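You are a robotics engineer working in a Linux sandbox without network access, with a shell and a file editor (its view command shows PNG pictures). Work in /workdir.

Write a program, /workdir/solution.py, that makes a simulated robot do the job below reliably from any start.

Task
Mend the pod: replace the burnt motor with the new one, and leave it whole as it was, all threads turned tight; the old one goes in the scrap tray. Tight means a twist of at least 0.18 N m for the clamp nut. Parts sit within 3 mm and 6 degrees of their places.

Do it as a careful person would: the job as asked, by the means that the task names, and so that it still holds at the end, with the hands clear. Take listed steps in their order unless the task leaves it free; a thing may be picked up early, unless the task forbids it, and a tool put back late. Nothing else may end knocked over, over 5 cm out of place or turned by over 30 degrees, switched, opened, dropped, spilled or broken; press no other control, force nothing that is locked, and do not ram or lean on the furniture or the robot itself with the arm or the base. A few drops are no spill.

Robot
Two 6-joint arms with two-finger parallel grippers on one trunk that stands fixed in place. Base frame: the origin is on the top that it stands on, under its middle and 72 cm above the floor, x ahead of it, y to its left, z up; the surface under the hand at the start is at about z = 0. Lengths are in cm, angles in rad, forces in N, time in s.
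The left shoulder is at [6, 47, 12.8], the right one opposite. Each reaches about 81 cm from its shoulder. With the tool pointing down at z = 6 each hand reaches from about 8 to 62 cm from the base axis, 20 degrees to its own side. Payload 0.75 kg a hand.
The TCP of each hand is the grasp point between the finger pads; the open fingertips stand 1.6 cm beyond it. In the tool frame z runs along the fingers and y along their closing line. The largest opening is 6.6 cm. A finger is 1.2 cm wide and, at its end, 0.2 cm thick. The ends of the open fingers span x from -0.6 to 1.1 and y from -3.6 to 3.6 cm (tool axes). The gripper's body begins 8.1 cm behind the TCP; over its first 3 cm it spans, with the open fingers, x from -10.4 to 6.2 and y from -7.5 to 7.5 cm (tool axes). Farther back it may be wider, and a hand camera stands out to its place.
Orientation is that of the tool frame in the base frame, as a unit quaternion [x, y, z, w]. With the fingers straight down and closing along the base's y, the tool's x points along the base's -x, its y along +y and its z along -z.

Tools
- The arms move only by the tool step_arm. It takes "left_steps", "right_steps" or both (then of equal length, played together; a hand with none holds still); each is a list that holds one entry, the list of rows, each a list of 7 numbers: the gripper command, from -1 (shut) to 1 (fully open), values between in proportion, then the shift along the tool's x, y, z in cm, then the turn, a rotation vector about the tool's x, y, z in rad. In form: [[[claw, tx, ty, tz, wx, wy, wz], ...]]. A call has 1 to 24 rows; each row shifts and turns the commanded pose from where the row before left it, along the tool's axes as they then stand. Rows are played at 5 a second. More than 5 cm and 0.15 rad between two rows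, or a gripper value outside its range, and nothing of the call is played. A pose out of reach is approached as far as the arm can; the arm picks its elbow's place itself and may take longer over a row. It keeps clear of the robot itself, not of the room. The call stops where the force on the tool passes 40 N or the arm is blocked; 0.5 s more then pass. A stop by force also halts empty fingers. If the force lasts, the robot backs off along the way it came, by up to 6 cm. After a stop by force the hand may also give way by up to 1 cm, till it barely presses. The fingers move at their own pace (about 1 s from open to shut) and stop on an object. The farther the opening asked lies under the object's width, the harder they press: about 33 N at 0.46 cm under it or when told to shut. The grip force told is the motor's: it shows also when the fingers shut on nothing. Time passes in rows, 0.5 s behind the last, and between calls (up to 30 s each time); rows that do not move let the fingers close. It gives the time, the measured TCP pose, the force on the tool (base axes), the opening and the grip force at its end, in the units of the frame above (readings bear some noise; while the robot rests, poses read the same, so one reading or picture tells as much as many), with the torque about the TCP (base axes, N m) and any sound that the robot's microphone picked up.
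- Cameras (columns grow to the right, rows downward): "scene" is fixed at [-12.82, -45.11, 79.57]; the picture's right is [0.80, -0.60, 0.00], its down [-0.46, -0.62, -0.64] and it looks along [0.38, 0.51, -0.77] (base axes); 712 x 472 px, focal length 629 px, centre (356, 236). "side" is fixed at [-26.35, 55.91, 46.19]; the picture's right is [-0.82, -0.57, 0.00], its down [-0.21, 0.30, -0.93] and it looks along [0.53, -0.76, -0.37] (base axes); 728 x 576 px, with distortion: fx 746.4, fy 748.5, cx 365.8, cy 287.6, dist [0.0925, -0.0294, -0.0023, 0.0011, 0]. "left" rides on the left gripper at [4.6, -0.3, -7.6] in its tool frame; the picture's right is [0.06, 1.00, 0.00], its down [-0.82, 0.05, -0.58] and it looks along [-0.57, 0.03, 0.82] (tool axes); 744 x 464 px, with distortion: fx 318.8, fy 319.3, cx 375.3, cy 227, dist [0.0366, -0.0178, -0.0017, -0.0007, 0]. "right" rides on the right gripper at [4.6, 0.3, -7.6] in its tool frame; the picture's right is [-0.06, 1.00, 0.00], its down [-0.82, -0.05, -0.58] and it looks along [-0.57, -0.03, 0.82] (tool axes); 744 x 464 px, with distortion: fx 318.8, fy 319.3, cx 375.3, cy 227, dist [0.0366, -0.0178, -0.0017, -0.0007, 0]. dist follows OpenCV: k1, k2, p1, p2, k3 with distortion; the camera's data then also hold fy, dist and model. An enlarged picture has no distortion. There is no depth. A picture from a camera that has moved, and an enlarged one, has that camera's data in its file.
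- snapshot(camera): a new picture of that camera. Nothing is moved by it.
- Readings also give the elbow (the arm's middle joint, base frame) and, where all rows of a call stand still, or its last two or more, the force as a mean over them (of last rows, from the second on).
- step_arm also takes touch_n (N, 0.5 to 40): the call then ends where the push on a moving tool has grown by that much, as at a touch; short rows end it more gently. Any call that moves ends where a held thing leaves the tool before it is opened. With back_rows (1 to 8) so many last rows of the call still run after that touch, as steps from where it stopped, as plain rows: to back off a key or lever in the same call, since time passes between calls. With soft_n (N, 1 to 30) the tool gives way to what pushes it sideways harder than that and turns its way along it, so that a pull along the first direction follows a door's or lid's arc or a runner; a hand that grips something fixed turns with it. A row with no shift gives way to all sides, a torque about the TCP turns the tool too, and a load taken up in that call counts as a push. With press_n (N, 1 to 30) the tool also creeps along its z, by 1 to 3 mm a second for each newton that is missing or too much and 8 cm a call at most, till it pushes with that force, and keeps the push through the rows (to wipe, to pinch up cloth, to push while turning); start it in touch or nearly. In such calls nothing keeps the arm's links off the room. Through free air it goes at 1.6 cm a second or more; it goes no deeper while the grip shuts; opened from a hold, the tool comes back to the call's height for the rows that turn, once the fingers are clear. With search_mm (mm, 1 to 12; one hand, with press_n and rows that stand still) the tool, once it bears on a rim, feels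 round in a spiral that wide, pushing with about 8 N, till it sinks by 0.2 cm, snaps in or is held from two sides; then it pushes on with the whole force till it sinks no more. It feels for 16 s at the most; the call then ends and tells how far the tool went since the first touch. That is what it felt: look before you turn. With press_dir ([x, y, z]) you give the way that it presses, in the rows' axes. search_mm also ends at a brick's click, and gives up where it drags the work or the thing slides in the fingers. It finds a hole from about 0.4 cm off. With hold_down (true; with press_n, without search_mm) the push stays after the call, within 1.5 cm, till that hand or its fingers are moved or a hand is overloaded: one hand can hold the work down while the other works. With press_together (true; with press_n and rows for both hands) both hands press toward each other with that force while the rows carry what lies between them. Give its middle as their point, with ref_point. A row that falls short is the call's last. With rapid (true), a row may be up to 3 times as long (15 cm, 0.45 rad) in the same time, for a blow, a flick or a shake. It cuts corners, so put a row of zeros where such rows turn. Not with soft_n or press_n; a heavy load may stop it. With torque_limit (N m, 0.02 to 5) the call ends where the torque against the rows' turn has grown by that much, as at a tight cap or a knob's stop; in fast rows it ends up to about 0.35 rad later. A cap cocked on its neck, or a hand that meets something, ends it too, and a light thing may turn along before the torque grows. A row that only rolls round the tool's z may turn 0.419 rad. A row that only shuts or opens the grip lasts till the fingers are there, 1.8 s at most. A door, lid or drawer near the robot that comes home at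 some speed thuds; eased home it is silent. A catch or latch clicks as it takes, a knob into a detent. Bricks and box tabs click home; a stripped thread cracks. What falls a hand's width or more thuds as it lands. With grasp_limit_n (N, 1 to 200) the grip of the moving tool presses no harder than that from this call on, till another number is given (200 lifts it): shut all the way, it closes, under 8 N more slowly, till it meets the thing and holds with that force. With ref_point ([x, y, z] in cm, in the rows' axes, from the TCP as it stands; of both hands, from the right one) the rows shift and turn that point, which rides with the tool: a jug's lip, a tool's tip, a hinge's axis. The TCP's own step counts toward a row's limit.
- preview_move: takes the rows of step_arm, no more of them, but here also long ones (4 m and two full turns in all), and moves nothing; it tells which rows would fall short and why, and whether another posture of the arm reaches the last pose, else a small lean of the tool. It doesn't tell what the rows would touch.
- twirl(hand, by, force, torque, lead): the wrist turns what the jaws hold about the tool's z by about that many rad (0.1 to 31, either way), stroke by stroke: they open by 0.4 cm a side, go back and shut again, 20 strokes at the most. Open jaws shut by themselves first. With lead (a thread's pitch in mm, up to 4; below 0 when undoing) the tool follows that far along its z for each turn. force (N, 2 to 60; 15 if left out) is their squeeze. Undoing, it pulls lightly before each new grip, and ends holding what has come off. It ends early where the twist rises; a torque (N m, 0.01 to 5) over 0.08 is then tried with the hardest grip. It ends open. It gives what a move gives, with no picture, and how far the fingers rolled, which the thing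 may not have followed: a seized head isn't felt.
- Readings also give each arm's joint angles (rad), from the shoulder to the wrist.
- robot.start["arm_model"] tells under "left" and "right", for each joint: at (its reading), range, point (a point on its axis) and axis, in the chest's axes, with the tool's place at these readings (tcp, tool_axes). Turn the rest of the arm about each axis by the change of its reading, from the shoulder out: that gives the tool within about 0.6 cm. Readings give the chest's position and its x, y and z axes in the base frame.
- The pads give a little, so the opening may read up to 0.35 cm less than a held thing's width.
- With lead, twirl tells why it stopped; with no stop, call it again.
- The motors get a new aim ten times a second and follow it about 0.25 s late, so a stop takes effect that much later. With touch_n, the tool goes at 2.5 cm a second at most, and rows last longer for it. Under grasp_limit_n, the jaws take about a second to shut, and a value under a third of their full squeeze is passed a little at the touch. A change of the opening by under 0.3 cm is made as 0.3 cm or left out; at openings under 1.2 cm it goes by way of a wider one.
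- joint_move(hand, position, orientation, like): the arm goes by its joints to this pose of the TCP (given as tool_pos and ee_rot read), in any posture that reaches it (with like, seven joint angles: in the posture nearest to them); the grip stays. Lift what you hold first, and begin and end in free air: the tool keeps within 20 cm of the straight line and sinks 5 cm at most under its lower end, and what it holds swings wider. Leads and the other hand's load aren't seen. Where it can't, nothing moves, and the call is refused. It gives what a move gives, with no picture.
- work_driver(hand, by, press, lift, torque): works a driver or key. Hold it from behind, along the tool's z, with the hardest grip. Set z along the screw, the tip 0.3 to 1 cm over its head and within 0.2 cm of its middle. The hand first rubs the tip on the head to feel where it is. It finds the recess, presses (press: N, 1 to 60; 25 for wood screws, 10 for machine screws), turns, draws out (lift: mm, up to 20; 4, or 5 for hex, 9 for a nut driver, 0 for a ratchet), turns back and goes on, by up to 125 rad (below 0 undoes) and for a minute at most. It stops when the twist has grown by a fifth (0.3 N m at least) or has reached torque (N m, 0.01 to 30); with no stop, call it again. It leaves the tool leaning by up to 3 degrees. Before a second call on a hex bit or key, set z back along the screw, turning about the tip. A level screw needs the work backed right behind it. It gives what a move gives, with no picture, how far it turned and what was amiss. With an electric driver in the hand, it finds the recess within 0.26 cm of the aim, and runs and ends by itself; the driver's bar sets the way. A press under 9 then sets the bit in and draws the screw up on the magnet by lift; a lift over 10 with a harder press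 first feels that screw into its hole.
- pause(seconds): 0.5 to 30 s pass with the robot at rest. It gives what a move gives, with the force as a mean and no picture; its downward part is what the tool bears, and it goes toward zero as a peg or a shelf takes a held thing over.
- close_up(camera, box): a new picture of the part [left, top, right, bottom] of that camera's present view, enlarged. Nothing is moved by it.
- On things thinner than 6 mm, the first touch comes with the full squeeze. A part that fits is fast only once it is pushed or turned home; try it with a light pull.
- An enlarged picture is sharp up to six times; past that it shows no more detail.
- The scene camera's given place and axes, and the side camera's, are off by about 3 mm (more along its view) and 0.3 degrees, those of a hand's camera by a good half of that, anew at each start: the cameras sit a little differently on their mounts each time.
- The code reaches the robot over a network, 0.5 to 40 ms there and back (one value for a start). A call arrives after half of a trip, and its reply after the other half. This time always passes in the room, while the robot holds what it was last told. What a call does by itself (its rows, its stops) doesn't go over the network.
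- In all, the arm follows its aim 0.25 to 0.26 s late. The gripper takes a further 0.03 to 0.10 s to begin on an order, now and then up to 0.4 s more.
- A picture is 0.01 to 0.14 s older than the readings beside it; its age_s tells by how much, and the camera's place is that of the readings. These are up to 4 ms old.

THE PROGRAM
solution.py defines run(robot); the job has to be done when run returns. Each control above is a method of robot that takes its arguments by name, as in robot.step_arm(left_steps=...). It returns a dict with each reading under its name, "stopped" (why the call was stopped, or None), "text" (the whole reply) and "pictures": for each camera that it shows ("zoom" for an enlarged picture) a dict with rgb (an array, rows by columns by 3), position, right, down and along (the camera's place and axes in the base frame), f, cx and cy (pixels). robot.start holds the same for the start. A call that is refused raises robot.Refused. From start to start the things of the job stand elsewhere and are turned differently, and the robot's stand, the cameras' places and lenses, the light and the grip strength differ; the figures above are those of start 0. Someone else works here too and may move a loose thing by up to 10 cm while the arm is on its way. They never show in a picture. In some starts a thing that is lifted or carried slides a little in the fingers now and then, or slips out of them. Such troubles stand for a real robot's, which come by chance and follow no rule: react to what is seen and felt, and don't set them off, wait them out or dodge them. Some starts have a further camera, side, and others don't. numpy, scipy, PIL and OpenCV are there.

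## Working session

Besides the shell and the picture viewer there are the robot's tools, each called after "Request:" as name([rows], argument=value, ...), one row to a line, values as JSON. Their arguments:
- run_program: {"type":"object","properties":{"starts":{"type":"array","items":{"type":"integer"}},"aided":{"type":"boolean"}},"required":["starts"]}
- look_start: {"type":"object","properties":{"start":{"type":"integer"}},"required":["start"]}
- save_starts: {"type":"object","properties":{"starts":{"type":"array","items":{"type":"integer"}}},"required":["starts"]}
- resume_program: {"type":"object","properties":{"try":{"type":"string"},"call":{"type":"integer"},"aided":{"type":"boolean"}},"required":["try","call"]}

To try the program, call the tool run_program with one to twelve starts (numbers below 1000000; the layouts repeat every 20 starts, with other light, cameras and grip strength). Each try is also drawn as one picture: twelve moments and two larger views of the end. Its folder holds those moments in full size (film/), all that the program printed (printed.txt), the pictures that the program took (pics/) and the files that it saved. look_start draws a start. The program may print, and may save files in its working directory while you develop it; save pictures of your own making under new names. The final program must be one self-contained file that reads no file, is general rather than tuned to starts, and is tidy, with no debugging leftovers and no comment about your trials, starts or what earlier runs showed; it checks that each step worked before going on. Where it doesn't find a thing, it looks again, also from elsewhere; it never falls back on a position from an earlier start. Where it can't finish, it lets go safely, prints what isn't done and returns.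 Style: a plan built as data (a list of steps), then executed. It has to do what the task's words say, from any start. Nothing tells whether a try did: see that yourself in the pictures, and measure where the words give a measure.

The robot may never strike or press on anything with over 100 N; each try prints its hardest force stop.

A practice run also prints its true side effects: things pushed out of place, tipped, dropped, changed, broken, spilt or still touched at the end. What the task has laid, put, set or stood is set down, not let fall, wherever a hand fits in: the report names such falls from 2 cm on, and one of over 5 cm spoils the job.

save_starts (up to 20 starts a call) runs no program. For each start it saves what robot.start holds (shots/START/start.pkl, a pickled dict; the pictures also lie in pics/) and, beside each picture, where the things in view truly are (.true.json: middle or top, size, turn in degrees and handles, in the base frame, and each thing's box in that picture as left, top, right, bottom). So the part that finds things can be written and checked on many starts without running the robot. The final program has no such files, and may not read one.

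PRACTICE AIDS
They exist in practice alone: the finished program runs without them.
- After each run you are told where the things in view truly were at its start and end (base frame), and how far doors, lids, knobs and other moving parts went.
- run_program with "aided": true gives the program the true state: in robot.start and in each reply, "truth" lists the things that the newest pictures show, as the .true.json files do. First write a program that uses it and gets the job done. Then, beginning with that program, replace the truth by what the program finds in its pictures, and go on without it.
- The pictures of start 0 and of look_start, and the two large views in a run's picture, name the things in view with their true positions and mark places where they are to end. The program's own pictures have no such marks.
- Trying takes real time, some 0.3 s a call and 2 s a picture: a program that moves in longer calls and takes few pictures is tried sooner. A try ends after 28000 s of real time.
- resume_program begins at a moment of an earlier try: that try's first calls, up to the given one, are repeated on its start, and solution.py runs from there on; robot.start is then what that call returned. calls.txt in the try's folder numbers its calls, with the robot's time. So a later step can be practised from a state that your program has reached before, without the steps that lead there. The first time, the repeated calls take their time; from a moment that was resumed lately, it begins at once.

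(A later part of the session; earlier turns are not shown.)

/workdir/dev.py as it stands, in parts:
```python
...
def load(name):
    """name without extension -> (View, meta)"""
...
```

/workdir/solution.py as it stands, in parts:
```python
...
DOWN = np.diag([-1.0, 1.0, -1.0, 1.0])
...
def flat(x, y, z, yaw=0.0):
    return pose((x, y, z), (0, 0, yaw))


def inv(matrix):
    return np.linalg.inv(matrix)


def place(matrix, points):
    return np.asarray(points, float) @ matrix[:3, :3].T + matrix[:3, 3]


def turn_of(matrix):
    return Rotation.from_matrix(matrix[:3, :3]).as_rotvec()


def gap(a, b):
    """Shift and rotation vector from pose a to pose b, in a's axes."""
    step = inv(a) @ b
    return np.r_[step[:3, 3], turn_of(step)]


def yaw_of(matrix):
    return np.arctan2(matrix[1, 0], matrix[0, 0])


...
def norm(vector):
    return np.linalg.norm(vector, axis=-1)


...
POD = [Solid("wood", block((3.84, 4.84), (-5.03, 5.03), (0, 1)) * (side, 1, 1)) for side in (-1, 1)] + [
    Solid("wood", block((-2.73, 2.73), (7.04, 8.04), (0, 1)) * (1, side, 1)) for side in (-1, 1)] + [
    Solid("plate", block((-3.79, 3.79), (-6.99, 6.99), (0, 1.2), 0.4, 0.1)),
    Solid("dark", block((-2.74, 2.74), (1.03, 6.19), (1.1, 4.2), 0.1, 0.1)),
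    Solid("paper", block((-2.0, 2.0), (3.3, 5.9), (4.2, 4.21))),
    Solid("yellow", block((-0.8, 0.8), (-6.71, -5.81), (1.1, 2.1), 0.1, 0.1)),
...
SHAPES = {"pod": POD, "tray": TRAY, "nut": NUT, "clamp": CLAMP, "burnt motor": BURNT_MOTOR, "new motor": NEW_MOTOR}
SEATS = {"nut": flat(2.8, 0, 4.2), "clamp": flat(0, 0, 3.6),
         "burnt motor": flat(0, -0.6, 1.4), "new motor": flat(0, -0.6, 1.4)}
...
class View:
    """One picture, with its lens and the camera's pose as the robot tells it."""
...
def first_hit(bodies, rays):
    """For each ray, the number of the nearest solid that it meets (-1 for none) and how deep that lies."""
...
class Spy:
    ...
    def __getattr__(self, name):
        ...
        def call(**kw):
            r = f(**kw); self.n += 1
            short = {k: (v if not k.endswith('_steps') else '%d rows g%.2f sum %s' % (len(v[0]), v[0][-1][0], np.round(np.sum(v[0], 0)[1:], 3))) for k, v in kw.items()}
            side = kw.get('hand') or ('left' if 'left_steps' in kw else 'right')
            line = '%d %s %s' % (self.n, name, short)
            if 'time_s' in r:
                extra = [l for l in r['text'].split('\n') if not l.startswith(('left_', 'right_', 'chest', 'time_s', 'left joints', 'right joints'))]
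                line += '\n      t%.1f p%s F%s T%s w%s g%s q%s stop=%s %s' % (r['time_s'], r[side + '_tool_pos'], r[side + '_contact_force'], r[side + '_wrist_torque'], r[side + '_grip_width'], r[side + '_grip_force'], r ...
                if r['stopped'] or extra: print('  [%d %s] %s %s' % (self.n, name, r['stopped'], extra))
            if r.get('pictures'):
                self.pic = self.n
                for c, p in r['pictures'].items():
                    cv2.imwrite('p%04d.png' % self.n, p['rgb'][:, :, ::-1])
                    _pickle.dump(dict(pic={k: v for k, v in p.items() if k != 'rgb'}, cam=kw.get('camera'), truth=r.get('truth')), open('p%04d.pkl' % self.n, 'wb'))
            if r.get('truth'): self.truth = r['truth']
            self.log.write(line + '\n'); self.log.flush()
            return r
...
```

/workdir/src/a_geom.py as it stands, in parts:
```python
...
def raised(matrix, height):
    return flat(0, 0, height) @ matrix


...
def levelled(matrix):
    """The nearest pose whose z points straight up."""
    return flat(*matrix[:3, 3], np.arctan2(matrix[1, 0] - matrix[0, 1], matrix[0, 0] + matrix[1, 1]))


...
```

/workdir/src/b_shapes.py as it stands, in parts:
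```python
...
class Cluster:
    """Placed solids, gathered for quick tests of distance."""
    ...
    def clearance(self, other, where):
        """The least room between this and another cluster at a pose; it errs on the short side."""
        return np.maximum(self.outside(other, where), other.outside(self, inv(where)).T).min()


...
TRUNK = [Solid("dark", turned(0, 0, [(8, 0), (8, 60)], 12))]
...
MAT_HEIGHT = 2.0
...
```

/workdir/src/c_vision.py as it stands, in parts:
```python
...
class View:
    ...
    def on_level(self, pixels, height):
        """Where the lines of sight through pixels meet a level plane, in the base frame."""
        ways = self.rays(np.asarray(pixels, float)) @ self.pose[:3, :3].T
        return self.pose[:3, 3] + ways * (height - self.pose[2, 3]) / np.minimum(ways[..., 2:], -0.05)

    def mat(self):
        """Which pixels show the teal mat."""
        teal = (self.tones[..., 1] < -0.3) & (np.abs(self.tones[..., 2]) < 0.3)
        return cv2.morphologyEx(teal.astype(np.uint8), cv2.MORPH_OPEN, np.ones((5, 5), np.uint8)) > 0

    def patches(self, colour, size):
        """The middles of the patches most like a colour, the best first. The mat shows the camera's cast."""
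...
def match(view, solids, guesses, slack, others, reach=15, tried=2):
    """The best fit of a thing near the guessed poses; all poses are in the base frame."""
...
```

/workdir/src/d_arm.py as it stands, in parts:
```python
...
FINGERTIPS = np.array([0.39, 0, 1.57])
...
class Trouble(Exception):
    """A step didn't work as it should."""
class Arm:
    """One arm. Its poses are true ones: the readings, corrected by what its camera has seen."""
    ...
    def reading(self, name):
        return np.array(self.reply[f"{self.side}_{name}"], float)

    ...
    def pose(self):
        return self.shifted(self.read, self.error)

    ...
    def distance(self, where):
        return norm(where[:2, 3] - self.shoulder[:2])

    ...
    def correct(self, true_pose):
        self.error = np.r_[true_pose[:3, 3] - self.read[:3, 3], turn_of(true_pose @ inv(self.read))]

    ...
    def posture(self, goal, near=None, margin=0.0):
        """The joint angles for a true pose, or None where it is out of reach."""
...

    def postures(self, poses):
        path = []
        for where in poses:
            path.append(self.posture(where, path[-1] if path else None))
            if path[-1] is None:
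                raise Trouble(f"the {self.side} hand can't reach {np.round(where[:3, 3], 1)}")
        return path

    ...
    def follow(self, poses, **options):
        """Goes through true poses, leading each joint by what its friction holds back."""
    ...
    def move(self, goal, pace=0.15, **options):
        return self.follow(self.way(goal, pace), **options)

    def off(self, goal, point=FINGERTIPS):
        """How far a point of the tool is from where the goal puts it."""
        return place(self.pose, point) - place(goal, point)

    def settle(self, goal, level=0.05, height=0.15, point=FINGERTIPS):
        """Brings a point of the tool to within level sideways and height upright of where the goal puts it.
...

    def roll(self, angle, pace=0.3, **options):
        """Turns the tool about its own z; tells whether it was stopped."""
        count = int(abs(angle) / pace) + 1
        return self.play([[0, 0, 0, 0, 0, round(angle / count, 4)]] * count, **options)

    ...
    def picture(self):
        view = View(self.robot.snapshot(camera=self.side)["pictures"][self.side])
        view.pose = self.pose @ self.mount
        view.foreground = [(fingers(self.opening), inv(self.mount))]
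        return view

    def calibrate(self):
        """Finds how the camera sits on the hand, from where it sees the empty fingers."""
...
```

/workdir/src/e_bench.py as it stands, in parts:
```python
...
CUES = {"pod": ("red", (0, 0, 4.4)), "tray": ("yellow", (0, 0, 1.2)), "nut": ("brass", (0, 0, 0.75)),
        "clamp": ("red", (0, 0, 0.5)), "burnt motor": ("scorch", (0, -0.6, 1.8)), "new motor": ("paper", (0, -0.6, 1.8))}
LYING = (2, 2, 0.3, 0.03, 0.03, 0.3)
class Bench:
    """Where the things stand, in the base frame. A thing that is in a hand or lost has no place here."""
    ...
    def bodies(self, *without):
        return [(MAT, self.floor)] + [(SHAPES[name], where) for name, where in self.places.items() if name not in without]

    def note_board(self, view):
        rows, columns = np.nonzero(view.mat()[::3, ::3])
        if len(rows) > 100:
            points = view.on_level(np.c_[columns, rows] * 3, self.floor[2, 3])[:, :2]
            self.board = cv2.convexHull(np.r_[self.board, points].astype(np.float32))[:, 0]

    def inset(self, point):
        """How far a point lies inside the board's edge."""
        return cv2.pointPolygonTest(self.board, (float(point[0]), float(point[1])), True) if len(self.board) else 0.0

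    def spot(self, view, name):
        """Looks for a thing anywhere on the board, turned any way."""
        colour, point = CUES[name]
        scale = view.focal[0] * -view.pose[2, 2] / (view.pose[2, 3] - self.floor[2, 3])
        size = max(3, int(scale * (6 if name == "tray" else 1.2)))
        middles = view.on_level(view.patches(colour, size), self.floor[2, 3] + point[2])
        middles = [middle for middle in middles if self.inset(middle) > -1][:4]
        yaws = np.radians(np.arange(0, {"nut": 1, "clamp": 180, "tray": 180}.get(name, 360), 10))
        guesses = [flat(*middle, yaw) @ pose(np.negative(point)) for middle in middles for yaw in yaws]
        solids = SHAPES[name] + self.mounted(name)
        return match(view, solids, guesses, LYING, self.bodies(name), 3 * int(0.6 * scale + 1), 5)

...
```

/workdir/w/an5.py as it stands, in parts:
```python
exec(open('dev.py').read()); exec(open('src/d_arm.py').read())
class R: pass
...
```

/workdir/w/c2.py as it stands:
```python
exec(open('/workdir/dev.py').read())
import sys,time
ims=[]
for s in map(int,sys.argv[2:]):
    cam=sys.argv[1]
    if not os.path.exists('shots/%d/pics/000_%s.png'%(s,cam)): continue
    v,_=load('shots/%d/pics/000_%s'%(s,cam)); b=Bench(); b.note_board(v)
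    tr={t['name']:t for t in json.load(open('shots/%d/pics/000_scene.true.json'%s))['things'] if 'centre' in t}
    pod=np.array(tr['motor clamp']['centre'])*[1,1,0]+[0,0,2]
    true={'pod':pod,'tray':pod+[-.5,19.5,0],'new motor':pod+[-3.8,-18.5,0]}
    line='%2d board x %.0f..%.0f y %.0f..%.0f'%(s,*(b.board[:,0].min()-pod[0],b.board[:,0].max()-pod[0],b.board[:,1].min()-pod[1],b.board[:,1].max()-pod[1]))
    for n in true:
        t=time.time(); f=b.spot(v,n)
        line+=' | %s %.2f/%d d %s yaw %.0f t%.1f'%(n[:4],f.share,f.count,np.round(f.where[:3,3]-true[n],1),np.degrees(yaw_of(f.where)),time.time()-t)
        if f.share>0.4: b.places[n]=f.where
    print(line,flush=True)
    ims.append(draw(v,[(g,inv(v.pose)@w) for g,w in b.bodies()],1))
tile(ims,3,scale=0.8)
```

```bash
cd /workdir && python3 - <<'E'
s=open('src/e_bench.py').read()
s=s.replace('''    def note_board(self, view):''','''    def obstacles(self, *without):
        return Cluster(self.bodies(*without) + [(TRUNK, np.eye(4))])

    def note_board(self, view):''')
s=s.replace('''        middles = view.on_level(view.patches(colour, size), self.floor[2, 3] + point[2])
        middles = [middle for middle in middles if self.inset(middle) > -1][:4]
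''','''        middles = view.on_level(view.patches(colour, size), self.floor[2, 3] + point[2])
        middles = np.array([middle for middle in middles[:60] if self.inset(middle) > -1]).reshape(-1, 3)
        back = inv(view.pose)
        behind, _ = first_hit([(solids, back @ where) for solids, where in self.bodies(name)], place(back, middles))
        middles = [*middles[behind <= 0][:3], *middles[behind > 0][:2]]
''')
s+='''
    def free_spots(self, name, near):
        """Poses on the mat where a part may be put aside, those nearest to the given points first."""
        things, shape = Cluster(self.bodies(name)[1:]), Cluster([(SHAPES[name], np.eye(4))])
        steps = np.arange(-24, 25, 2)
        points = near[0][:2] + np.stack(np.meshgrid(steps, steps), -1).reshape(-1, 2)
        for point in sorted(points, key=lambda point: sum(norm(point - other[:2]) ** 2 for other in near)):
            spot = flat(*point, self.floor[2, 3], yaw_of(levelled(self.places[name])))
            if norm(point) > 21 and self.inset(point) > 6 and things.clearance(shape, spot) > 3.5:
                yield spot


def clear_height(things, outfit, where, room):
    """How far the hand has to be over a pose to have this much room."""
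    height = 0.0
    while height < 15 and (lack := room - things.clearance(outfit, raised(where, height))) > 0:
        height += max(lack, 0.1)
    return height
'''
open('src/e_bench.py','w').write(s)
s=open('src/d_arm.py').read()
s=s.replace('''    def roll(self''','''    def lower(self, goal, push):
        """Sinks toward a goal till it bears on something. Friction can pass for a touch, so a touch has to repeat."""
        for attempt in range(5):
            before = self.pose[2, 3]
            stopped = self.move(goal, 0.1, touch_n=push)
            print('      lower', stopped, self.off(goal), self.reading('contact_force'))  #dbg
            if not stopped or (attempt and before - self.pose[2, 3] < 0.06):
                return

    def roll(self''')
s=s.replace('''    def postures(self''','''    def reaches(self, goal):
        """Whether there is reach to spare at a pose and above it."""
        outward = np.r_[goal[:2, 3] - self.shoulder[:2], 0] / self.distance(goal)
        return all(self.posture(pose(1.5 * outward + (0, 0, height)) @ goal, margin=0.1) is not None for height in (5, 0))

    def postures(self''')
open('src/d_arm.py','w').write(s)
E
cat > src/f_job.py <<'E'

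# ---------------------------------------------------------------- the job

WIDTHS = {"nut": 2.54, "clamp": 2.0, "burnt motor": 2.8, "new motor": 2.8}
# Heights over its seat at which a part is looked at and lined up on its way down.
STAGES = {"nut": (1.9, 1.15), "clamp": (2.5, 1.75), "new motor": (2.7, 1.4)}
THREAD = 0.6
STROKE = 2.9
SQUEEZE = 30
SEATED = (0.1, 0.1, 0.3, 0.02, 0.02, 0.03)
HELD = (0.25, 0.25, 0.25, 0.1, 0.1, 0.1)


def grips(name):
    """The ways to hold a part: a cost, and the tool's pose in the part's frame."""
    if name == "nut":
        return [(0, flat(0, 0, 0.45 + FINGERTIPS[2], spin) @ DOWN) for spin in np.radians(range(0, 360, 45))]
    if name == "clamp":
        return [(spin / 100, flat(0, 0, 0.78, np.radians(spin)) @ DOWN @ pose(-FINGERTIPS)) for spin in (0, 180)]
    return [(abs(lean) / 40 + abs(along + 0.6) / 3 + (spin < 0) / 2,
             flat(0, along, 1.1, np.radians(spin)) @ pose(turn=(0, np.radians(lean), 0)) @ DOWN @ pose((0, 0, 0.5) - FINGERTIPS))
            for spin in (90, -90) for lean in (-10, 0, 10) for along in (-1.35, -1.0, -0.6)]


class Job:
    def __init__(self, robot):
        self.robot, self.bench = robot, Bench()
        self.places = self.bench.places
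        self.arms = [Arm(robot, side) for side in ("left", "right")]
        self.fixed_cameras = [camera for camera in ("scene", "side") if camera in robot.start["pictures"]]
        self.busy = list(self.arms)

    # ---- seeing

    def fixed_views(self):
        for camera in self.fixed_cameras:
            view = View(self.robot.snapshot(camera=camera)["pictures"][camera])
            self.bench.note_board(view)
            yield view

    def locate(self, name):
        """Finds a thing that has no known place."""
        for view in self.fixed_views():
            fit = self.bench.spot(view, name)
            print('   spot', name, '%.2f/%d' % (fit.share, fit.count), fit.where[:3, 3], np.degrees(yaw_of(fit.where)))  #dbg
            if fit.share > 0.5 and fit.count > 15:
                self.places[name] = flat(*fit.where[:2, 3], MAT_HEIGHT, yaw_of(fit.where))
                return
        raise Trouble(f"the {name} wasn't found")

    def look(self, arm):
        """Takes a picture by a hand's camera. Where the pod shows, it tells where the hand truly is."""
        view, pod = arm.picture(), self.places["pod"]
        if arm.held:
            self.places[arm.held] = arm.pose @ arm.load
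        tries = [([pod], 12, 1)]
        if norm(arm.pose[:2, 3] - pod[:2, 3]) < 9:
            tries.append(([pod @ flat(0, 0, z, yaw) for z in (-0.7, 0, 0.7) for yaw in (-0.07, 0, 0.07)], 48, 3))
        for guesses, reach, tried in tries:
            fit = match(view, POD, guesses, (0.7, 0.7, 0.7, 0.03, 0.03, 0.03), self.bench.bodies("pod"), reach, tried)
            if fit.share > 0.6 and fit.count > 110:
                arm.correct(pod @ inv(fit.where) @ arm.pose)
                view.pose = arm.pose @ arm.mount
                break
        self.robot.keep(pose=view.pose, mount=arm.mount, opening=arm.opening, places=dict(self.places), held=arm.held)  #dbg
        print('   look p%d %s %.2f/%d' % (self.robot.pic, arm.side[0], fit.share, fit.count), 'tcp', (inv(pod) @ arm.pose)[:3, 3], 'yaw %.0f' % np.degrees(yaw_of(arm.pose @ DOWN)), 'err', arm.error[:3], np.degrees(arm.error[3:]), 'w', arm.opening)  #dbg
        return view

    def sight(self, arm, name, slack):
        """Looks at a thing from close by and notes where it is."""
        view = self.look(arm)
        guess = arm.pose @ arm.load if arm.held == name else self.places[name]
        fit = match(view, SHAPES[name], [guess], slack, self.bench.bodies(name), 9 if slack is SEATED else 36, 3)
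        self.robot.keep(part=(name, fit.where))  #dbg
        print('   sight', name, '%.2f/%d' % (fit.share, fit.count), 'moved', fit.where[:3, 3] - guess[:3, 3], np.degrees(turn_of(fit.where @ inv(guess))), 'in pod', (inv(self.places['pod']) @ fit.where)[:3, 3], np.degrees(turn_of(inv(self.places['pod']) @ fit.where)), '|', self.robot.true(name))  #dbg
        if fit.share < 0.5 or fit.count < 30:
            raise Trouble(f"the {name} isn't seen where it should be")
        self.places[name] = fit.where
        if arm.held == name:
            arm.load = inv(arm.pose) @ fit.where
        return fit.where

    # ---- moving

    def travel(self, arm, goal):
        """Goes to the lowest clear pose over a goal, and on the way no higher than the things there ask."""
        for other in self.busy[:]:
            if other is not arm:
                self.park(other)
        self.busy = [arm]
        things, outfit, room = self.bench.obstacles(arm.held), arm.outfit(), 1.2 if arm.held else 2.0
        self.rise(arm)
        way = arm.way(raised(goal, clear_height(things, outfit, goal, room)), 1.5)
        levels = np.array([where[2, 3] for where in way])
        needed = levels + [clear_height(things, outfit, where, room) for where in way]
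        needed = np.minimum(np.maximum.accumulate(needed), np.maximum.accumulate(needed[::-1])[::-1])
        if arm.follow([raised(where, lift) for where, lift in zip(way, needed - levels)]):
            raise Trouble(f"the {arm.side} hand met something")
        print('   travel off', arm.off(way[-1]))  #dbg

    def rise(self, arm):
        """Goes straight up till the hand and what it holds are clear of everything."""
        start = arm.pose
        height = clear_height(self.bench.obstacles(arm.held), arm.outfit(), start, 1.2 if arm.held else 2.0)
        if height > 0.4 and arm.move(raised(start, height), 0.2):
            raise Trouble(f"the {arm.side} hand is held down")
        if height > 0.4: print('   rise', round(height, 2), arm.off(raised(start, height)), arm.reading('contact_force'))  #dbg

    def park(self, arm):
        self.rise(arm)
        arm.move(raised(arm.pose, max(0, 14 - arm.pose[2, 3])), 3.0)
        arm.move(flat(26, np.sign(arm.shoulder[1]) * 30, 24) @ DOWN, 3.0)
        self.busy.remove(arm)

    def meet_pod(self, arm):
        """An arm's first errand: it learns how its camera sits and how far off its readings are."""
        if not arm.calibrated:
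            pod = self.places["pod"]
            outward = (pod[:2, 3] - arm.shoulder[:2]) / arm.distance(pod)
            point = arm.shoulder[:2] + outward * min(arm.distance(pod) - 3, 50)
            self.travel(arm, flat(*point, MAT_HEIGHT + 11, np.arctan2(*outward[::-1])) @ DOWN)
            self.look(arm)
            arm.calibrate()
            self.look(arm)

    # ---- handling parts

    def choose_grip(self, name, goal):
        """An arm and a grip that serve both where a part lies and at its goal, or None."""
        things, ends = self.bench.obstacles(name), (self.places[name], goal)
        hand, options = self.arms[0].outfit(WIDTHS[name] + 0.8), []
        for cost, grip in grips(name):
            room = min(things.clearance(hand, end @ grip) for end in ends)
            if room > 0.15:
                options += [(cost - 3 * min(room, 0.3) + max(arm.distance(end @ grip) for end in ends) / 10
                             + norm(gap(arm.pose, ends[0] @ grip)[3:]) / 20 + (arm not in self.busy) / 3, arm, grip)
                            for arm in self.arms]
        for _, arm, grip in sorted(options, key=lambda option: option[0]):
            if all(arm.reaches(end @ grip) for end in ends):
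                return arm, grip
        return None

    def take(self, arm, name, grip):
        print('  take', name, arm.side)  #dbg
        self.meet_pod(arm)
        seated = self.is_seated(name)
        arm.grip(WIDTHS[name] + 0.8)
        self.travel(arm, self.places[name] @ grip)
        entry = clear_height(Cluster([(SHAPES[name], self.places[name])]), arm.outfit(), self.places[name] @ grip, 0.6)
        for height in (entry + 1, entry):
            if seated and name == "burnt motor":
                self.look(arm)
            else:
                self.sight(arm, name, SEATED if seated else LYING)
            goal = levelled(self.places[name]) @ grip
            arm.settle(raised(goal, height), 0.07, 0.3)
        arm.move(goal, 0.15, touch_n=12)
        print('   down', arm.off(goal))  #dbg
        arm.settle(goal, 0.08, 0.12)
        print('   settled', arm.off(goal))  #dbg
        arm.grip(0, SQUEEZE)
        if abs(arm.opening - WIDTHS[name] + 0.1) > 0.3:
            raise Trouble(f"the fingers didn't get hold of the {name}")
        arm.held, arm.load = name, inv(arm.pose) @ self.places[name]

    def let_go(self, arm):
        name, arm.held = arm.held, None
        self.places[name] = arm.pose @ arm.load
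        arm.grip(WIDTHS[name] + 0.8)

    def set_down(self, arm, goal):
        name = arm.held
        self.travel(arm, goal @ inv(arm.load))
        self.sight(arm, name, HELD)
        arm.settle(raised(goal, 1) @ inv(arm.load), 0.25, 0.4)
        arm.lower(raised(goal, -1) @ inv(arm.load), 5)
        self.let_go(arm)
        self.sight(arm, name, LYING)

    def lower_into_seat(self, arm, seat):
        name = arm.held
        self.travel(arm, seat @ inv(arm.load))
        self.sight(arm, name, HELD)
        for height in STAGES[name]:
            for _ in range(2):
                arm.settle(raised(self.nearest(seat, arm), height) @ inv(arm.load), 0.04, 0.2, arm.load[:3, 3])
                where = self.sight(arm, name, HELD)
                if norm(where[:2, 3] - seat[:2, 3]) < 0.06:
                    break
        arm.lower(raised(self.nearest(seat, arm), -0.5) @ inv(arm.load), 7)
        return self.sight(arm, name, HELD)

    def nearest(self, seat, arm):
        return flat(*seat[:3, 3], yaw_of(arm.pose @ arm.load)) if arm.held == "nut" else seat

    def seat(self, name):
        return self.places["pod"] @ SEATS[name]

    def is_seated(self, name):
        return norm(self.places[name][:3, 3] - self.seat(name)[:3, 3]) < 0.3

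    def fetch(self, name, goal):
        """Takes a part with a hand that can bring it to the goal; where no hand reaches both, it changes hands on the mat."""
        choice = self.choose_grip(name, goal)
        if choice is None:
            self.put_aside(name, goal)
            choice = self.choose_grip(name, goal)
        if choice is None:
            raise Trouble(f"no hand can bring the {name} there")
        self.take(choice[0], name, choice[1])
        return choice[0]

    def aside(self, name, bound=None):
        """A free spot on the mat for a part, within reach of a hand that also reaches where it is bound."""
        near = [where[:3, 3] for where in (self.places[name], bound) if where is not None]
        arm = min(self.arms, key=lambda arm: arm.distance(self.places[name]))
        onward = arm if bound is None else min(self.arms, key=lambda arm: arm.distance(bound))
        for spot in self.bench.free_spots(name, near):
            if max(arm.distance(spot), onward.distance(spot)) < 53 and self.choose_grip(name, spot):
                return spot
        raise Trouble(f"there is no room for the {name}")

    # ---- the nut

    def over_stud(self, arm):
        return flat(*self.seat("nut")[:2, 3], self.seat("nut")[2, 3] + 1.05 + FINGERTIPS[2], yaw_of(arm.pose @ DOWN)) @ DOWN

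    def regrip(self, arm, roll, force):
        """Lets go of the nut, turns the wrist to this angle and takes hold again; tells how high the nut stands."""
        arm.grip(WIDTHS["nut"] + 0.9)
        arm.roll(roll - arm.joints[5])
        height = self.sight(arm, "nut", SEATED)[2, 3] - self.seat("nut")[2, 3]
        arm.settle(self.over_stud(arm), 0.05, 0.1, np.zeros(3))
        arm.grip(0, force)
        if abs(arm.opening - WIDTHS["nut"] + 0.1) > 0.3:
            raise Trouble("the fingers didn't get hold of the nut")
        return height

    # ---- the steps

    def survey(self):
        for name in ("pod", "tray", "new motor"):
            self.locate(name)
            for part in ("nut", "clamp", "burnt motor"):
                self.places[part] = self.seat(part)

    def unscrew(self, name):
        arm = min(self.arms, key=lambda arm: arm.distance(self.seat(name)))
        self.meet_pod(arm)
        arm.grip(WIDTHS[name] + 0.9)
        self.travel(arm, self.over_stud(arm))
        self.look(arm)
        arm.settle(raised(self.over_stud(arm), 0.9), 0.07, 0.3, np.zeros(3))
        for stroke in range(7):
            self.regrip(arm, STROKE, 200 if stroke == 0 else 20)
            arm.roll(-2 * STROKE)
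            print('   stroke', arm.off(self.over_stud(arm), np.zeros(3)), arm.reading('contact_force'), arm.reading('wrist_torque'), arm.opening)  #dbg
        arm.grip(0, SQUEEZE)
        self.places[name] = raised(self.seat(name), THREAD)
        arm.held, arm.load = name, inv(arm.pose) @ self.places[name]
        self.sight(arm, name, HELD)
        self.rise(arm)
        self.sight(arm, name, HELD)
        arm.roll(-arm.joints[5])
        self.places[name] = arm.pose @ arm.load
        self.set_down(arm, self.aside(name))

    def put_aside(self, name, bound=None):
        spot = self.aside(name, bound)
        self.set_down(self.fetch(name, spot), spot)

    def scrap(self, name):
        goal = flat(*self.places["tray"][:2, 3], MAT_HEIGHT + 0.4, yaw_of(self.places[name]))
        self.set_down(self.fetch(name, goal), goal)

    def fit(self, name):
        arm = self.fetch(name, self.seat(name))
        self.lower_into_seat(arm, self.seat(name))
        self.let_go(arm)
        self.sight(arm, name, HELD)

    def screw_on(self, name):
        top = raised(self.seat(name), THREAD)
        arm = self.fetch(name, flat(*top[:3, 3], yaw_of(self.places[name])))
        self.travel(arm, self.nearest(top, arm) @ inv(arm.load))
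        arm.roll(-STROKE - arm.joints[5])
        self.lower_into_seat(arm, self.nearest(self.seat(name), arm))
        for stroke in range(10):
            stopped = arm.roll(STROKE - arm.joints[5], torque_limit=0.15)
            print('   stroke', stopped, arm.joints[5], arm.off(self.over_stud(arm), np.zeros(3)), arm.reading('contact_force'), arm.reading('wrist_torque'), arm.opening)  #dbg
            if arm.held:
                self.let_go(arm)
            if stopped:
                break
            self.regrip(arm, -STROKE, 20)

    def tighten(self, name):
        arm = self.busy[0]
        for limit in (0.3, 0.3):
            self.regrip(arm, -1.0, 200)
            print('   before', arm.joints[5], arm.reading('wrist_torque'), arm.reading('grip_force'))  #dbg
            stopped = arm.roll(2.0, 0.04, torque_limit=limit)
            print('   tight', stopped, arm.joints[5], arm.reading('contact_force'), arm.reading('wrist_torque'), arm.opening)  #dbg
        arm.grip(WIDTHS[name] + 0.9)
        self.sight(arm, name, SEATED)

    def withdraw(self):
        for arm in self.busy[:]:
            self.park(arm)


PLAN = [
    ("find the pod, the tray and the new motor", Job.survey),
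    ("unscrew the clamp nut", Job.unscrew, "nut"),
    ("take the clamp off", Job.put_aside, "clamp"),
    ("lay the burnt motor in the scrap tray", Job.scrap, "burnt motor"),
    ("fit the new motor", Job.fit, "new motor"),
    ("fit the clamp", Job.fit, "clamp"),
    ("screw the clamp nut on", Job.screw_on, "nut"),
    ("tighten the clamp nut", Job.tighten, "nut"),
    ("take the hands away", Job.withdraw),
]


def run(robot):
    robot = Spy(robot)  #dbg
    job = Job(robot)
    first = robot.resume(job)  #dbg
    for number, (title, step, *things) in enumerate(PLAN):
        if number < first: continue  #dbg
        robot.checkpoint(job, number, title)  #dbg
        try:
            step(job, *things)
        except Trouble as trouble:
            print(f"Not done: {title} ({trouble})")
            return
    print("Done.")
E
cat > w/dbg.py <<'E'

# ---- development logging
import pickle as _pickle, time as _time, os as _os
np.set_printoptions(precision=2, suppress=True, linewidth=250)
RESUME = None
class Spy:
    def __init__(self, robot):
        self._r = robot; self.Refused = robot.Refused; self.n = 0; self.pic = None; self.start = robot.start; self.state = None
        if RESUME:
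            self.state = _pickle.load(open('/workdir/runs/%s/state%d.pkl' % RESUME, 'rb')); self.start = self.state['start']; self.n = self.state['n']
        self.truth = {}; self.note(robot.start); self.last = robot.start
        self.log = open('calls.log', 'w'); self.t0 = _time.time()
    def note(self, r):
        for t in r.get('truth') or []:
            if 'centre' in t: self.truth[t['name']] = t
    def true(self, name):
        key = {'nut': 'clamp nut', 'clamp': 'motor clamp', 'tray': 'scrap tray'}.get(name, name)
        t, p = self.truth.get(key), self.truth.get('teal work board')
        if not t or not p: return ''
        return 'true %s yaw %s tilt %s' % (np.round(np.array(t['centre']) - p['centre'] + (4, 0, -0.5), 1), t['yaw'] + 90, t['tilt'])
    def __getattr__(self, name):
        f = getattr(self._r, name)
        def call(**kw):
            r = f(**kw); self.n += 1
            short = {k: (v if not k.endswith('_steps') else '%d rows g%.2f sum %s' % (len(v[0]), v[0][-1][0], np.round(np.sum(v[0], 0)[1:], 3))) for k, v in kw.items()}
            side = kw.get('hand') or ('left' if 'left_steps' in kw else 'right')
            line = '%d %s %s' % (self.n, name, short)
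            if 'time_s' in r:
                self.last = r
                extra = [l for l in r['text'].split('\n') if not l.startswith(('left_', 'right_', 'chest', 'time_s', 'left joints', 'right joints'))]
                line += '\n      t%.1f p%s F%s T%s w%s g%s q%s stop=%s %s' % (r['time_s'], r[side + '_tool_pos'], r[side + '_contact_force'], r[side + '_wrist_torque'], r[side + '_grip_width'], r[side + '_grip_force'], r[side + '_joint angles'], r['stopped'], extra)
                extra = [l for l in extra if 'changed by as much' not in l]
                if extra: print('  [%d %s] %s' % (self.n, name, extra))
            if r.get('pictures'):
                self.pic = self.n
                for c, p in r['pictures'].items():
                    cv2.imwrite('p%04d.png' % self.n, p['rgb'][:, :, ::-1])
                    _pickle.dump(dict(pic={k: v for k, v in p.items() if k != 'rgb'}, cam=kw.get('camera'), truth=r.get('truth')), open('p%04d.pkl' % self.n, 'wb'))
            self.note(r)
            self.log.write(line + '\n'); self.log.flush()
            return r
        return call
    def keep(self, **data):
        name = 'p%04d.pkl' % self.pic
        d = _pickle.load(open(name, 'rb')); d.update(data); _pickle.dump(d, open(name, 'wb'))
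    def checkpoint(self, job, number, title):
        print('== step %d %s (call %d, %.0f s, real %.0f s)' % (number, title, self.n, self.last.get('time_s', 0), _time.time() - self.t0))
        plain = lambda o, *skip: {k: v for k, v in vars(o).items() if k not in skip}
        start = dict(self.start, pictures={k: None for k in self.start['pictures']})
        _pickle.dump(dict(n=self.n, start=start, arms=[dict(plain(a, 'robot', 'reply'), reply={k: v for k, v in a.reply.items() if k != 'pictures'}) for a in job.arms], bench=plain(job.bench),
                          job=plain(job, 'robot', 'bench', 'places', 'arms', 'busy'), busy=[a.side for a in job.busy]), open('state%d.pkl' % number, 'wb'))
    def resume(self, job):
        if not self.state: return 0
        for a, d in zip(job.arms, self.state['arms']): vars(a).update(d)
        vars(job.bench).update(self.state['bench']); job.places = job.bench.places; vars(job).update(self.state['job'])
        job.busy = [a for a in job.arms if a.side in self.state['busy']]
        return RESUME[1]
E
cat > mk.sh <<'E'
#!/bin/bash
# mk.sh [run step [extra.py]] : development build;  mk.sh final : the clean one
cd /workdir
if [ "$1" = final ]; then cat src/[a-f]_*.py | grep -v '#dbg' > solution.py; exit; fi
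cat src/[a-f]_*.py w/dbg.py > solution.py
if [ -n "$1" ] && [ "$1" != - ]; then echo "RESUME = ('$1', $2)" >> solution.py; grep "== step $2 " runs/$1/printed.txt; fi
if [ -n "$3" ]; then cat "$3" >> solution.py; fi
python3 -m py_compile solution.py
E
./mk.sh; python3 w/c2.py scene 1 6 11 14 15
```

```text
 1 board x -12..20 y -30..31 | pod 0.85/233 d [-0.1  0.6 -0. ] yaw -0 t0.8 | tray 0.88/87 d [-0.   0.7 -0. ] yaw -0 t0.3 | new  0.26/7 d [ 6.1 15.5  0. ] yaw -50 t0.3
 6 board x -12..20 y -31..30 | pod 0.86/164 d [ 0.2 -0.4  0.2] yaw -0 t0.8 | tray 0.94/46 d [ 0.6 -0.  -0. ] yaw 180 t0.3 | new  0.45/10 d [ 0.5 11.9 -0. ] yaw 33 t0.3
11 board x -11..21 y -30..31 | pod 0.78/169 d [0.8 0.4 0. ] yaw -0 t0.9 | tray 0.80/66 d [ 0.9  0.6 -0. ] yaw -0 t0.3 | new  0.30/10 d [ 2.1 11.  -0. ] yaw 92 t0.3
14 board x -12..20 y -31..30 | pod 0.82/265 d [ 0.1 -0.6  0. ] yaw -0 t1.0 | tray 0.79/80 d [ 0.2 -0.5 -0. ] yaw -0 t0.3 | new  0.33/13 d [ 1.3 16.   0. ] yaw -1 t0.3
15 board x -12..20 y -30..31 | pod 0.88/249 d [-0.2  0.4  0. ] yaw -0 t0.9 | tray 0.97/126 d [-0.   0.6 -0.1] yaw -0 t0.3 | new  0.27/10 d [ 1.3 26.3 -0. ] yaw 91 t0.3
```

Request:
run_program(starts=[0], aided=true)

```text
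start 0: the program ran to its end; ended at 197 s after 120 calls; force stops 0; side effects: none; picture: runs/015_start0/film.png
truly, at the start (base frame, cm): new motor middle [19.9, -24.5, 3.1], turned 0.0 degrees; motor clamp middle [23.7, -6.0, 6.3], turned -90.0 degrees; clamp nut middle [26.5, -6.0, 6.9], turned -90.0 degrees; burnt motor middle [23.7, -6.6, 4.5], turned -90.0 degrees; scrap tray top [23.2, 13.5, 2.4], turned -90.0 degrees; scrap tray middle [23.2, 13.5, 3.2], turned -90.0 degrees; drive pod base middle [25.7, -5.9, 5.4], turned -90.0 degrees; teal work board middle [27.7, -6.0, 1.5], turned -90.0 degrees; pod leaflet middle [54.4, -6.0, 13.3], turned -90.0 degrees
truly, at the end (base frame, cm): new motor middle [19.9, -24.5, 3.1], turned 0.0 degrees; motor clamp middle [29.5, -20.0, 2.7], turned -90.0 degrees; clamp nut middle [34.0, -10.3, 2.8], turned -96.0 degrees; burnt motor middle [23.7, -6.6, 4.5], turned -90.0 degrees; scrap tray top [23.2, 13.5, 2.4], turned -90.0 degrees; teal work board middle [27.7, -6.0, 1.5], turned -90.0 degrees; drive pod base middle [25.7, -5.9, 5.4], turned -90.0 degrees; pod leaflet middle [54.4, -6.0, 13.3], turned -90.0 degrees; scrap tray middle [23.2, 13.5, 3.2], turned -90.0 degrees
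.95] yaw -128 err [-0.34 -0.51 -0.01] [0.26 1.96 0.11] w 2.46
   sight nut 0.70/40 moved [-0.01  0.02 -0.01] [0.78 0.14 0.32] in pod [ 2.64 -0.23  5.77] [ 0.9  -0.12  0.47] | true [ 2.7 -0.3  6.6] yaw 164.0 tilt 2
   travel off [-0.06 -0.05 -0.36]
   look p86 r 0.48/25 tcp [10.6  -4.07  3.02] yaw 65 err [-0.34 -0.51 -0.01] [0.26 1.96 0.11] w 2.46
   sight nut 0.76/63 moved [ 0.02  0.03 -0.02] [ 0.91 -0.16  1.29] in pod [10.64 -3.96  0.82] [  -0.12    1.05 -165.34] | true [10.7 -4.   1.7] yaw -4.0 tilt 1
      lower True [-0.08  0.11  0.86] [1.8 0.4 0. ]
      lower True [-0.37 -0.32  0.9 ] [-1.9 -3.7 -0.7]
   look p91 r 0.43/21 tcp [10.3  -4.32  2.08] yaw 64 err [-0.34 -0.51 -0.01] [0.26 1.96 0.11] w 3.36
   sight nut 0.65/57 moved [-0.07 -0.09  0.1 ] [ 0.29 -0.14 -2.83] in pod [10.24 -4.36 -0.01] [  -1.16   -0.64 -169.89] | true [10.3 -4.3  0.8] yaw -6.0 tilt 0
== step 2 take the clamp off (call 91, 153 s, real 110 s)
  take clamp right
   rise 3.09 [-0.05  0.05 -0.34] [-0.3  0.3 -3. ]
   travel off [ 0.09 -0.07  0.16]
   look p95 r 0.91/283 tcp [0.54 0.01 8.73] yaw 0 err [-0.27 -0.43 -0.01] [ 0.02  2.1  -0.12] w 2.75
   sight clamp 0.85/106 moved [ 0.07 -0.02  0.01] [-0.07 -0.03 -0.17] in pod [ 0.07 -0.02  3.61] [-0.07 -0.03 -0.17] | true [ 0.1 -0.1  4.3] yaw 0.0 tilt 0
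   look p102 r 0.90/281 tcp [ 0.46 -0.06  7.97] yaw -0 err [-0.26 -0.45  0.02] [-0.06  2.13 -0.13] w 2.75
   sight clamp 0.82/107 moved [0.   0.   0.01] [-0.19  0.23  0.08] in pod [ 0.07 -0.02  3.62] [-0.27  0.2  -0.09] | true [ 0.1 -0.1  4.3] yaw 0.0 tilt 0
   down [-0.1  -0.01  0.12]
   settled [ 0.04  0.05 -0.04]
   rise 2.69 [-0.08  0.05  0.1 ] [ 0.2  0.7 -2.7]
   travel off [0.13 0.24 0.47]
   look p115 r 0.62/40 tcp [  6.58 -13.78   4.06] yaw 0 err [-0.26 -0.45  0.02] [-0.06  2.13 -0.13] w 1.89
   sight clamp 0.89/136 moved [-0.01  0.03 -0.03] [ 0.24 -0.18  0.14] in pod [  6.1  -13.72   1.74] [1.23 0.02 0.03] | true [  6.1 -13.7   2.4] yaw 0.0 tilt 2
      lower True [-0.15  0.01  1.01] [-0.1  0.4  3.6]
      lower True [-0.14  0.01  1.01] [-0.5 -0.5  4.1]
   look p120 r 0.50/28 tcp [  6.32 -14.01   2.35] yaw 1 err [-0.26 -0.45  0.02] [-0.06  2.13 -0.13] w 2.78
   sight clamp 0.91/162 moved [ 0.    0.   -0.01] [-0.44  0.26  0.05] in pod [  5.84 -14.     0.01] [-0.35  0.28  0.56] | true [  5.8 -14.    0.7] yaw 0.0 tilt 0
== step 3 lay the burnt motor in the scrap tray (call 120, 197 s, real 136 s)
Not done: lay the burnt motor in the scrap tray (there is no room for the burnt motor)
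```

```bash
cd /workdir && head -75 runs/015_start0/printed.txt | cut -c1-230; sed -n '/^88 /,/^92 /p' runs/015_start0/calls.log | cut -c1-260
```

```text
== step 0 find the pod, the tray and the new motor (call 0, 0 s, real 0 s)
   spot pod 0.82/245 [23.41 -6.22  1.97] 0.07744740238256849
   spot tray 1.00/72 [22.88 13.32  1.95] 0.124402986225603
   spot new motor 0.65/40 [ 19.68 -24.69   2.02] 89.97788323493285
== step 1 unscrew the clamp nut (call 3, 0 s, real 5 s)
   travel off [-0.02 -0.28 -0.35]
   look p7 r 0.88/346 tcp [-1.57 -3.27 10.62] yaw 67 err [-0.37 -0.25 -0.02] [0.42 2.16 0.01] w 6.59
   mount right [ 0.17 -0.09 -0.06 -0.   -0.    0.  ] 0.83 100
   look p9 r 0.93/371 tcp [-1.55 -3.42 10.66] yaw 67 err [-0.35 -0.41  0.02] [0.5  2.21 0.06] w 6.59
   travel off [-0.09 -0.24 -0.18]
   look p12 r 0.95/180 tcp [ 2.73 -0.33  9.15] yaw 67 err [-0.33 -0.52 -0.02] [0.9  1.98 0.13] w 3.39
   look p19 r 0.77/245 tcp [ 2.85 -0.1   7.78] yaw -101 err [-0.34 -0.58  0.01] [0.35 1.91 0.06] w 3.39
   sight nut 0.59/37 moved [-0.01 -0.01 -0.04] [-0.14  0.    0.05] in pod [ 2.79 -0.01  4.16] [-0.14  0.    0.05] | true [2.8 0.  4.9] yaw 0.0 tilt 0
   stroke [ 0.03  0.02 -0.06] [-0.5 -3.2  6.7] [-0.28 -0.13  0.  ] 2.46
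   look p29 r 0.74/224 tcp [2.84 0.18 6.88] yaw -101 err [-0.32 -0.61  0.02] [ 0.52  1.78 -0.14] w 3.46
   sight nut 0.64/42 moved [ 0.   -0.    0.09] [-0.19  0.03 -0.  ] in pod [ 2.79 -0.01  4.25] [-0.33  0.03  0.05] | true [2.8 0.  5. ] yaw -27.0 tilt 0
   stroke [-0.   -0.08  0.04] [-0.4  0.4  4.4] [-0.14 -0.05 -0.04] 2.5
   look p36 r 0.73/222 tcp [ 2.75 -0.12  6.71] yaw -101 err [-0.34 -0.56  0.02] [ 0.32  1.91 -0.07] w 3.49
   sight nut 0.68/45 moved [ 0.   -0.01  0.09] [-0.11  0.06  0.03] in pod [ 2.79 -0.02  4.34] [-0.44  0.09  0.08] | true [2.8 0.  5.1] yaw -54.0 tilt 0
   stroke [-0.01 -0.05  0.1 ] [-0.3  2.4 -3.2] [ 0.15 -0.04 -0.04] 2.53
   look p50 r 0.72/211 tcp [ 2.81 -0.08  7.01] yaw -101 err [-0.28 -0.52 -0.01] [0.31 2.07 0.05] w 3.42
   sight nut 0.62/40 moved [-0.01 -0.01  0.05] [-0.16  0.03  0.02] in pod [ 2.78 -0.03  4.38] [-0.6   0.12  0.1 ] | true [2.8 0.  5.2] yaw -82.0 tilt 0
   stroke [ 0.02 -0.01  0.01] [ 1.9  3.6 -0.1] [-0.06  0.02 -0.01] 2.5
   look p57 r 0.66/201 tcp [2.67 0.07 6.89] yaw -101 err [-0.26 -0.53  0.01] [ 0.21  2.12 -0.14] w 3.49
   sight nut 0.70/45 moved [-0.   -0.    0.08] [-0.15  0.09  0.01] in pod [ 2.78 -0.04  4.46] [-0.75  0.21  0.11] | true [2.8 0.  5.3] yaw 248.0 tilt 0
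   stroke [0.09 0.05 0.07] [-2.  -6.2  2.6] [-0.1  -0.14 -0.08] 2.5
   look p66 r 0.73/225 tcp [2.89 0.09 6.88] yaw -101 err [-0.32 -0.57  0.01] [ 0.37  1.86 -0.04] w 3.49
   sight nut 0.75/46 moved [0.   0.   0.13] [-0.2   0.13  0.02] in pod [ 2.78 -0.04  4.59] [-0.94  0.34  0.13] | true [2.8 0.  5.4] yaw 219.0 tilt 0
   stroke [ 0.01 -0.03  0.03] [0.4 0.1 0. ] [ 0.03 -0.14 -0.03] 2.5
   look p74 r 0.70/213 tcp [ 2.79 -0.04  6.83] yaw -100 err [-0.3  -0.54  0.02] [ 0.28  2.01 -0.04] w 3.42
   sight nut 0.69/42 moved [ 0.   -0.    0.08] [-0.12  0.01 -0.01] in pod [ 2.78 -0.04  4.68] [-1.07  0.35  0.12] | true [2.8 0.  5.5] yaw 191.0 tilt 0
   stroke [-0.01  0.02  0.13] [ 2.5  1.8 -0.5] [-0.09  0.03 -0.04] 2.5
   look p81 r 0.66/216 tcp [2.78 0.02 6.93] yaw -128 err [-0.31 -0.54  0.01] [ 0.26  1.95 -0.02] w 2.46
   sight nut 0.79/52 moved [-0.05 -0.01 -0.04] [ 0.6  -0.36  0.1 ] in pod [ 2.75 -0.01  4.75] [ 0.58 -0.42  0.12] | true [2.8 0.  5.6] yaw 164.0 tilt 2
   rise 1.56 [-0.06 -0.26 -0.52] [ 0.2  0.4 -2.9]
   look p83 r 0.66/225 tcp [ 2.68 -0.2   7.95] yaw -128 err [-0.34 -0.51 -0.01] [0.26 1.96 0.11] w 2.46
   sight nut 0.70/40 moved [-0.01  0.02 -0.01] [0.78 0.14 0.32] in pod [ 2.64 -0.23  5.77] [ 0.9  -0.12  0.47] | true [ 2.7 -0.3  6.6] yaw 164.0 tilt 2
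   travel off [-0.06 -0.05 -0.36]
   look p86 r 0.48/25 tcp [10.6  -4.07  3.02] yaw 65 err [-0.34 -0.51 -0.01] [0.26 1.96 0.11] w 2.46
   sight nut 0.76/63 moved [ 0.02  0.03 -0.02] [ 0.91 -0.16  1.29] in pod [10.64 -3.96  0.82] [  -0.12    1.05 -165.34] | true [10.7 -4.   1.7] yaw -4.0 tilt 1
      lower True [-0.08  0.11  0.86] [1.8 0.4 0. ]
      lower True [-0.37 -0.32  0.9 ] [-1.9 -3.7 -0.7]
   look p91 r 0.43/21 tcp [10.3  -4.32  2.08] yaw 64 err [-0.34 -0.51 -0.01] [0.26 1.96 0.11] w 3.36
   sight nut 0.65/57 moved [-0.07 -0.09  0.1 ] [ 0.29 -0.14 -2.83] in pod [10.24 -4.36 -0.01] [  -1.16   -0.64 -169.89] | true [10.3 -4.3  0.8] yaw -6.0 tilt 0
== step 2 take the clamp off (call 91, 153 s, real 110 s)
  take clamp right
   rise 3.09 [-0.05  0.05 -0.34] [-0.3  0.3 -3. ]
   travel off [ 0.09 -0.07  0.16]
   look p95 r 0.91/283 tcp [0.54 0.01 8.73] yaw 0 err [-0.27 -0.43 -0.01] [ 0.02  2.1  -0.12] w 2.75
   sight clamp 0.85/106 moved [ 0.07 -0.02  0.01] [-0.07 -0.03 -0.17] in pod [ 0.07 -0.02  3.61] [-0.07 -0.03 -0.17] | true [ 0.1 -0.1  4.3] yaw 0.0 tilt 0
   look p102 r 0.90/281 tcp [ 0.46 -0.06  7.97] yaw -0 err [-0.26 -0.45  0.02] [-0.06  2.13 -0.13] w 2.75
   sight clamp 0.82/107 moved [0.   0.   0.01] [-0.19  0.23  0.08] in pod [ 0.07 -0.02  3.62] [-0.27  0.2  -0.09] | true [ 0.1 -0.1  4.3] yaw 0.0 tilt 0
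   down [-0.1  -0.01  0.12]
   settled [ 0.04  0.05 -0.04]
   rise 2.69 [-0.08  0.05  0.1 ] [ 0.2  0.7 -2.7]
   travel off [0.13 0.24 0.47]
   look p115 r 0.62/40 tcp [  6.58 -13.78   4.06] yaw 0 err [-0.26 -0.45  0.02] [-0.06  2.13 -0.13] w 1.89
   sight clamp 0.89/136 moved [-0.01  0.03 -0.03] [ 0.24 -0.18  0.14] in pod [  6.1  -13.72   1.74] [1.23 0.02 0.03] | true [  6.1 -13.7   2.4] yaw 0.0 tilt 2
      lower True [-0.15  0.01  1.01] [-0.1  0.4  3.6]
      lower True [-0.14  0.01  1.01] [-0.5 -0.5  4.1]
   look p120 r 0.50/28 tcp [  6.32 -14.01   2.35] yaw 1 err [-0.26 -0.45  0.02] [-0.06  2.13 -0.13] w 2.78
   sight clamp 0.91/162 moved [ 0.    0.   -0.01] [-0.44  0.26  0.05] in pod [  5.84 -14.     0.01] [-0.35  0.28  0.56] | true [  5.8 -14.    0.7] yaw 0.0 tilt 0
== step 3 lay the burnt motor in the scrap tray (call 120, 197 s, real 136 s)
Not done: lay the burnt motor in the scrap tray (there is no room for the burnt motor)
88 step_arm {'right_steps': '22 rows g-1.00 sum [ 0.09  0.39  2.18 -0.01 -0.01  0.  ]', 'touch_n': 5}
      t150.1 p[34.33, -9.61, 4.07] F[1.8, 0.4, 0.0] T[0.14, -0.12, 0.0] w2.46 g31.7 q[0.934, 0.492, 0.0, 1.503, -0.03, 1.14, -0.164] stop=stopped in row 17 (right hand): the force on the tool changed by as much as was asked; the commanded pose now lies on the 
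89 step_arm {'right_steps': '11 rows g-1.00 sum [ 0.37 -0.15  1.92  0.    0.03 -0.01]', 'touch_n': 5}
      t151.4 p[34.06, -10.01, 4.1] F[-1.9, -3.7, -0.7] T[0.1, -0.07, 0.02] w2.46 g32.2 q[0.934, 0.492, 0.0, 1.503, -0.03, 1.164, -0.164] stop=stopped in row 4 (right hand): the force on the tool changed by as much as was asked; the commanded pose now lies on t
90 step_arm {'right_steps': '2 rows g0.01 sum [0. 0. 0. 0. 0. 0.]', 'grasp_limit_n': 200}
      t153.3 p[34.06, -10.01, 4.09] F[2.0, 1.8, -1.2] T[-0.07, 0.07, -0.01] w3.36 g0.1 q[0.934, 0.492, 0.0, 1.503, -0.03, 1.164, -0.164] stop=None []
91 snapshot {'camera': 'right'}
92 step_arm {'right_steps': '2 rows g-0.15 sum [0. 0. 0. 0. 0. 0.]', 'grasp_limit_n': 200}
```

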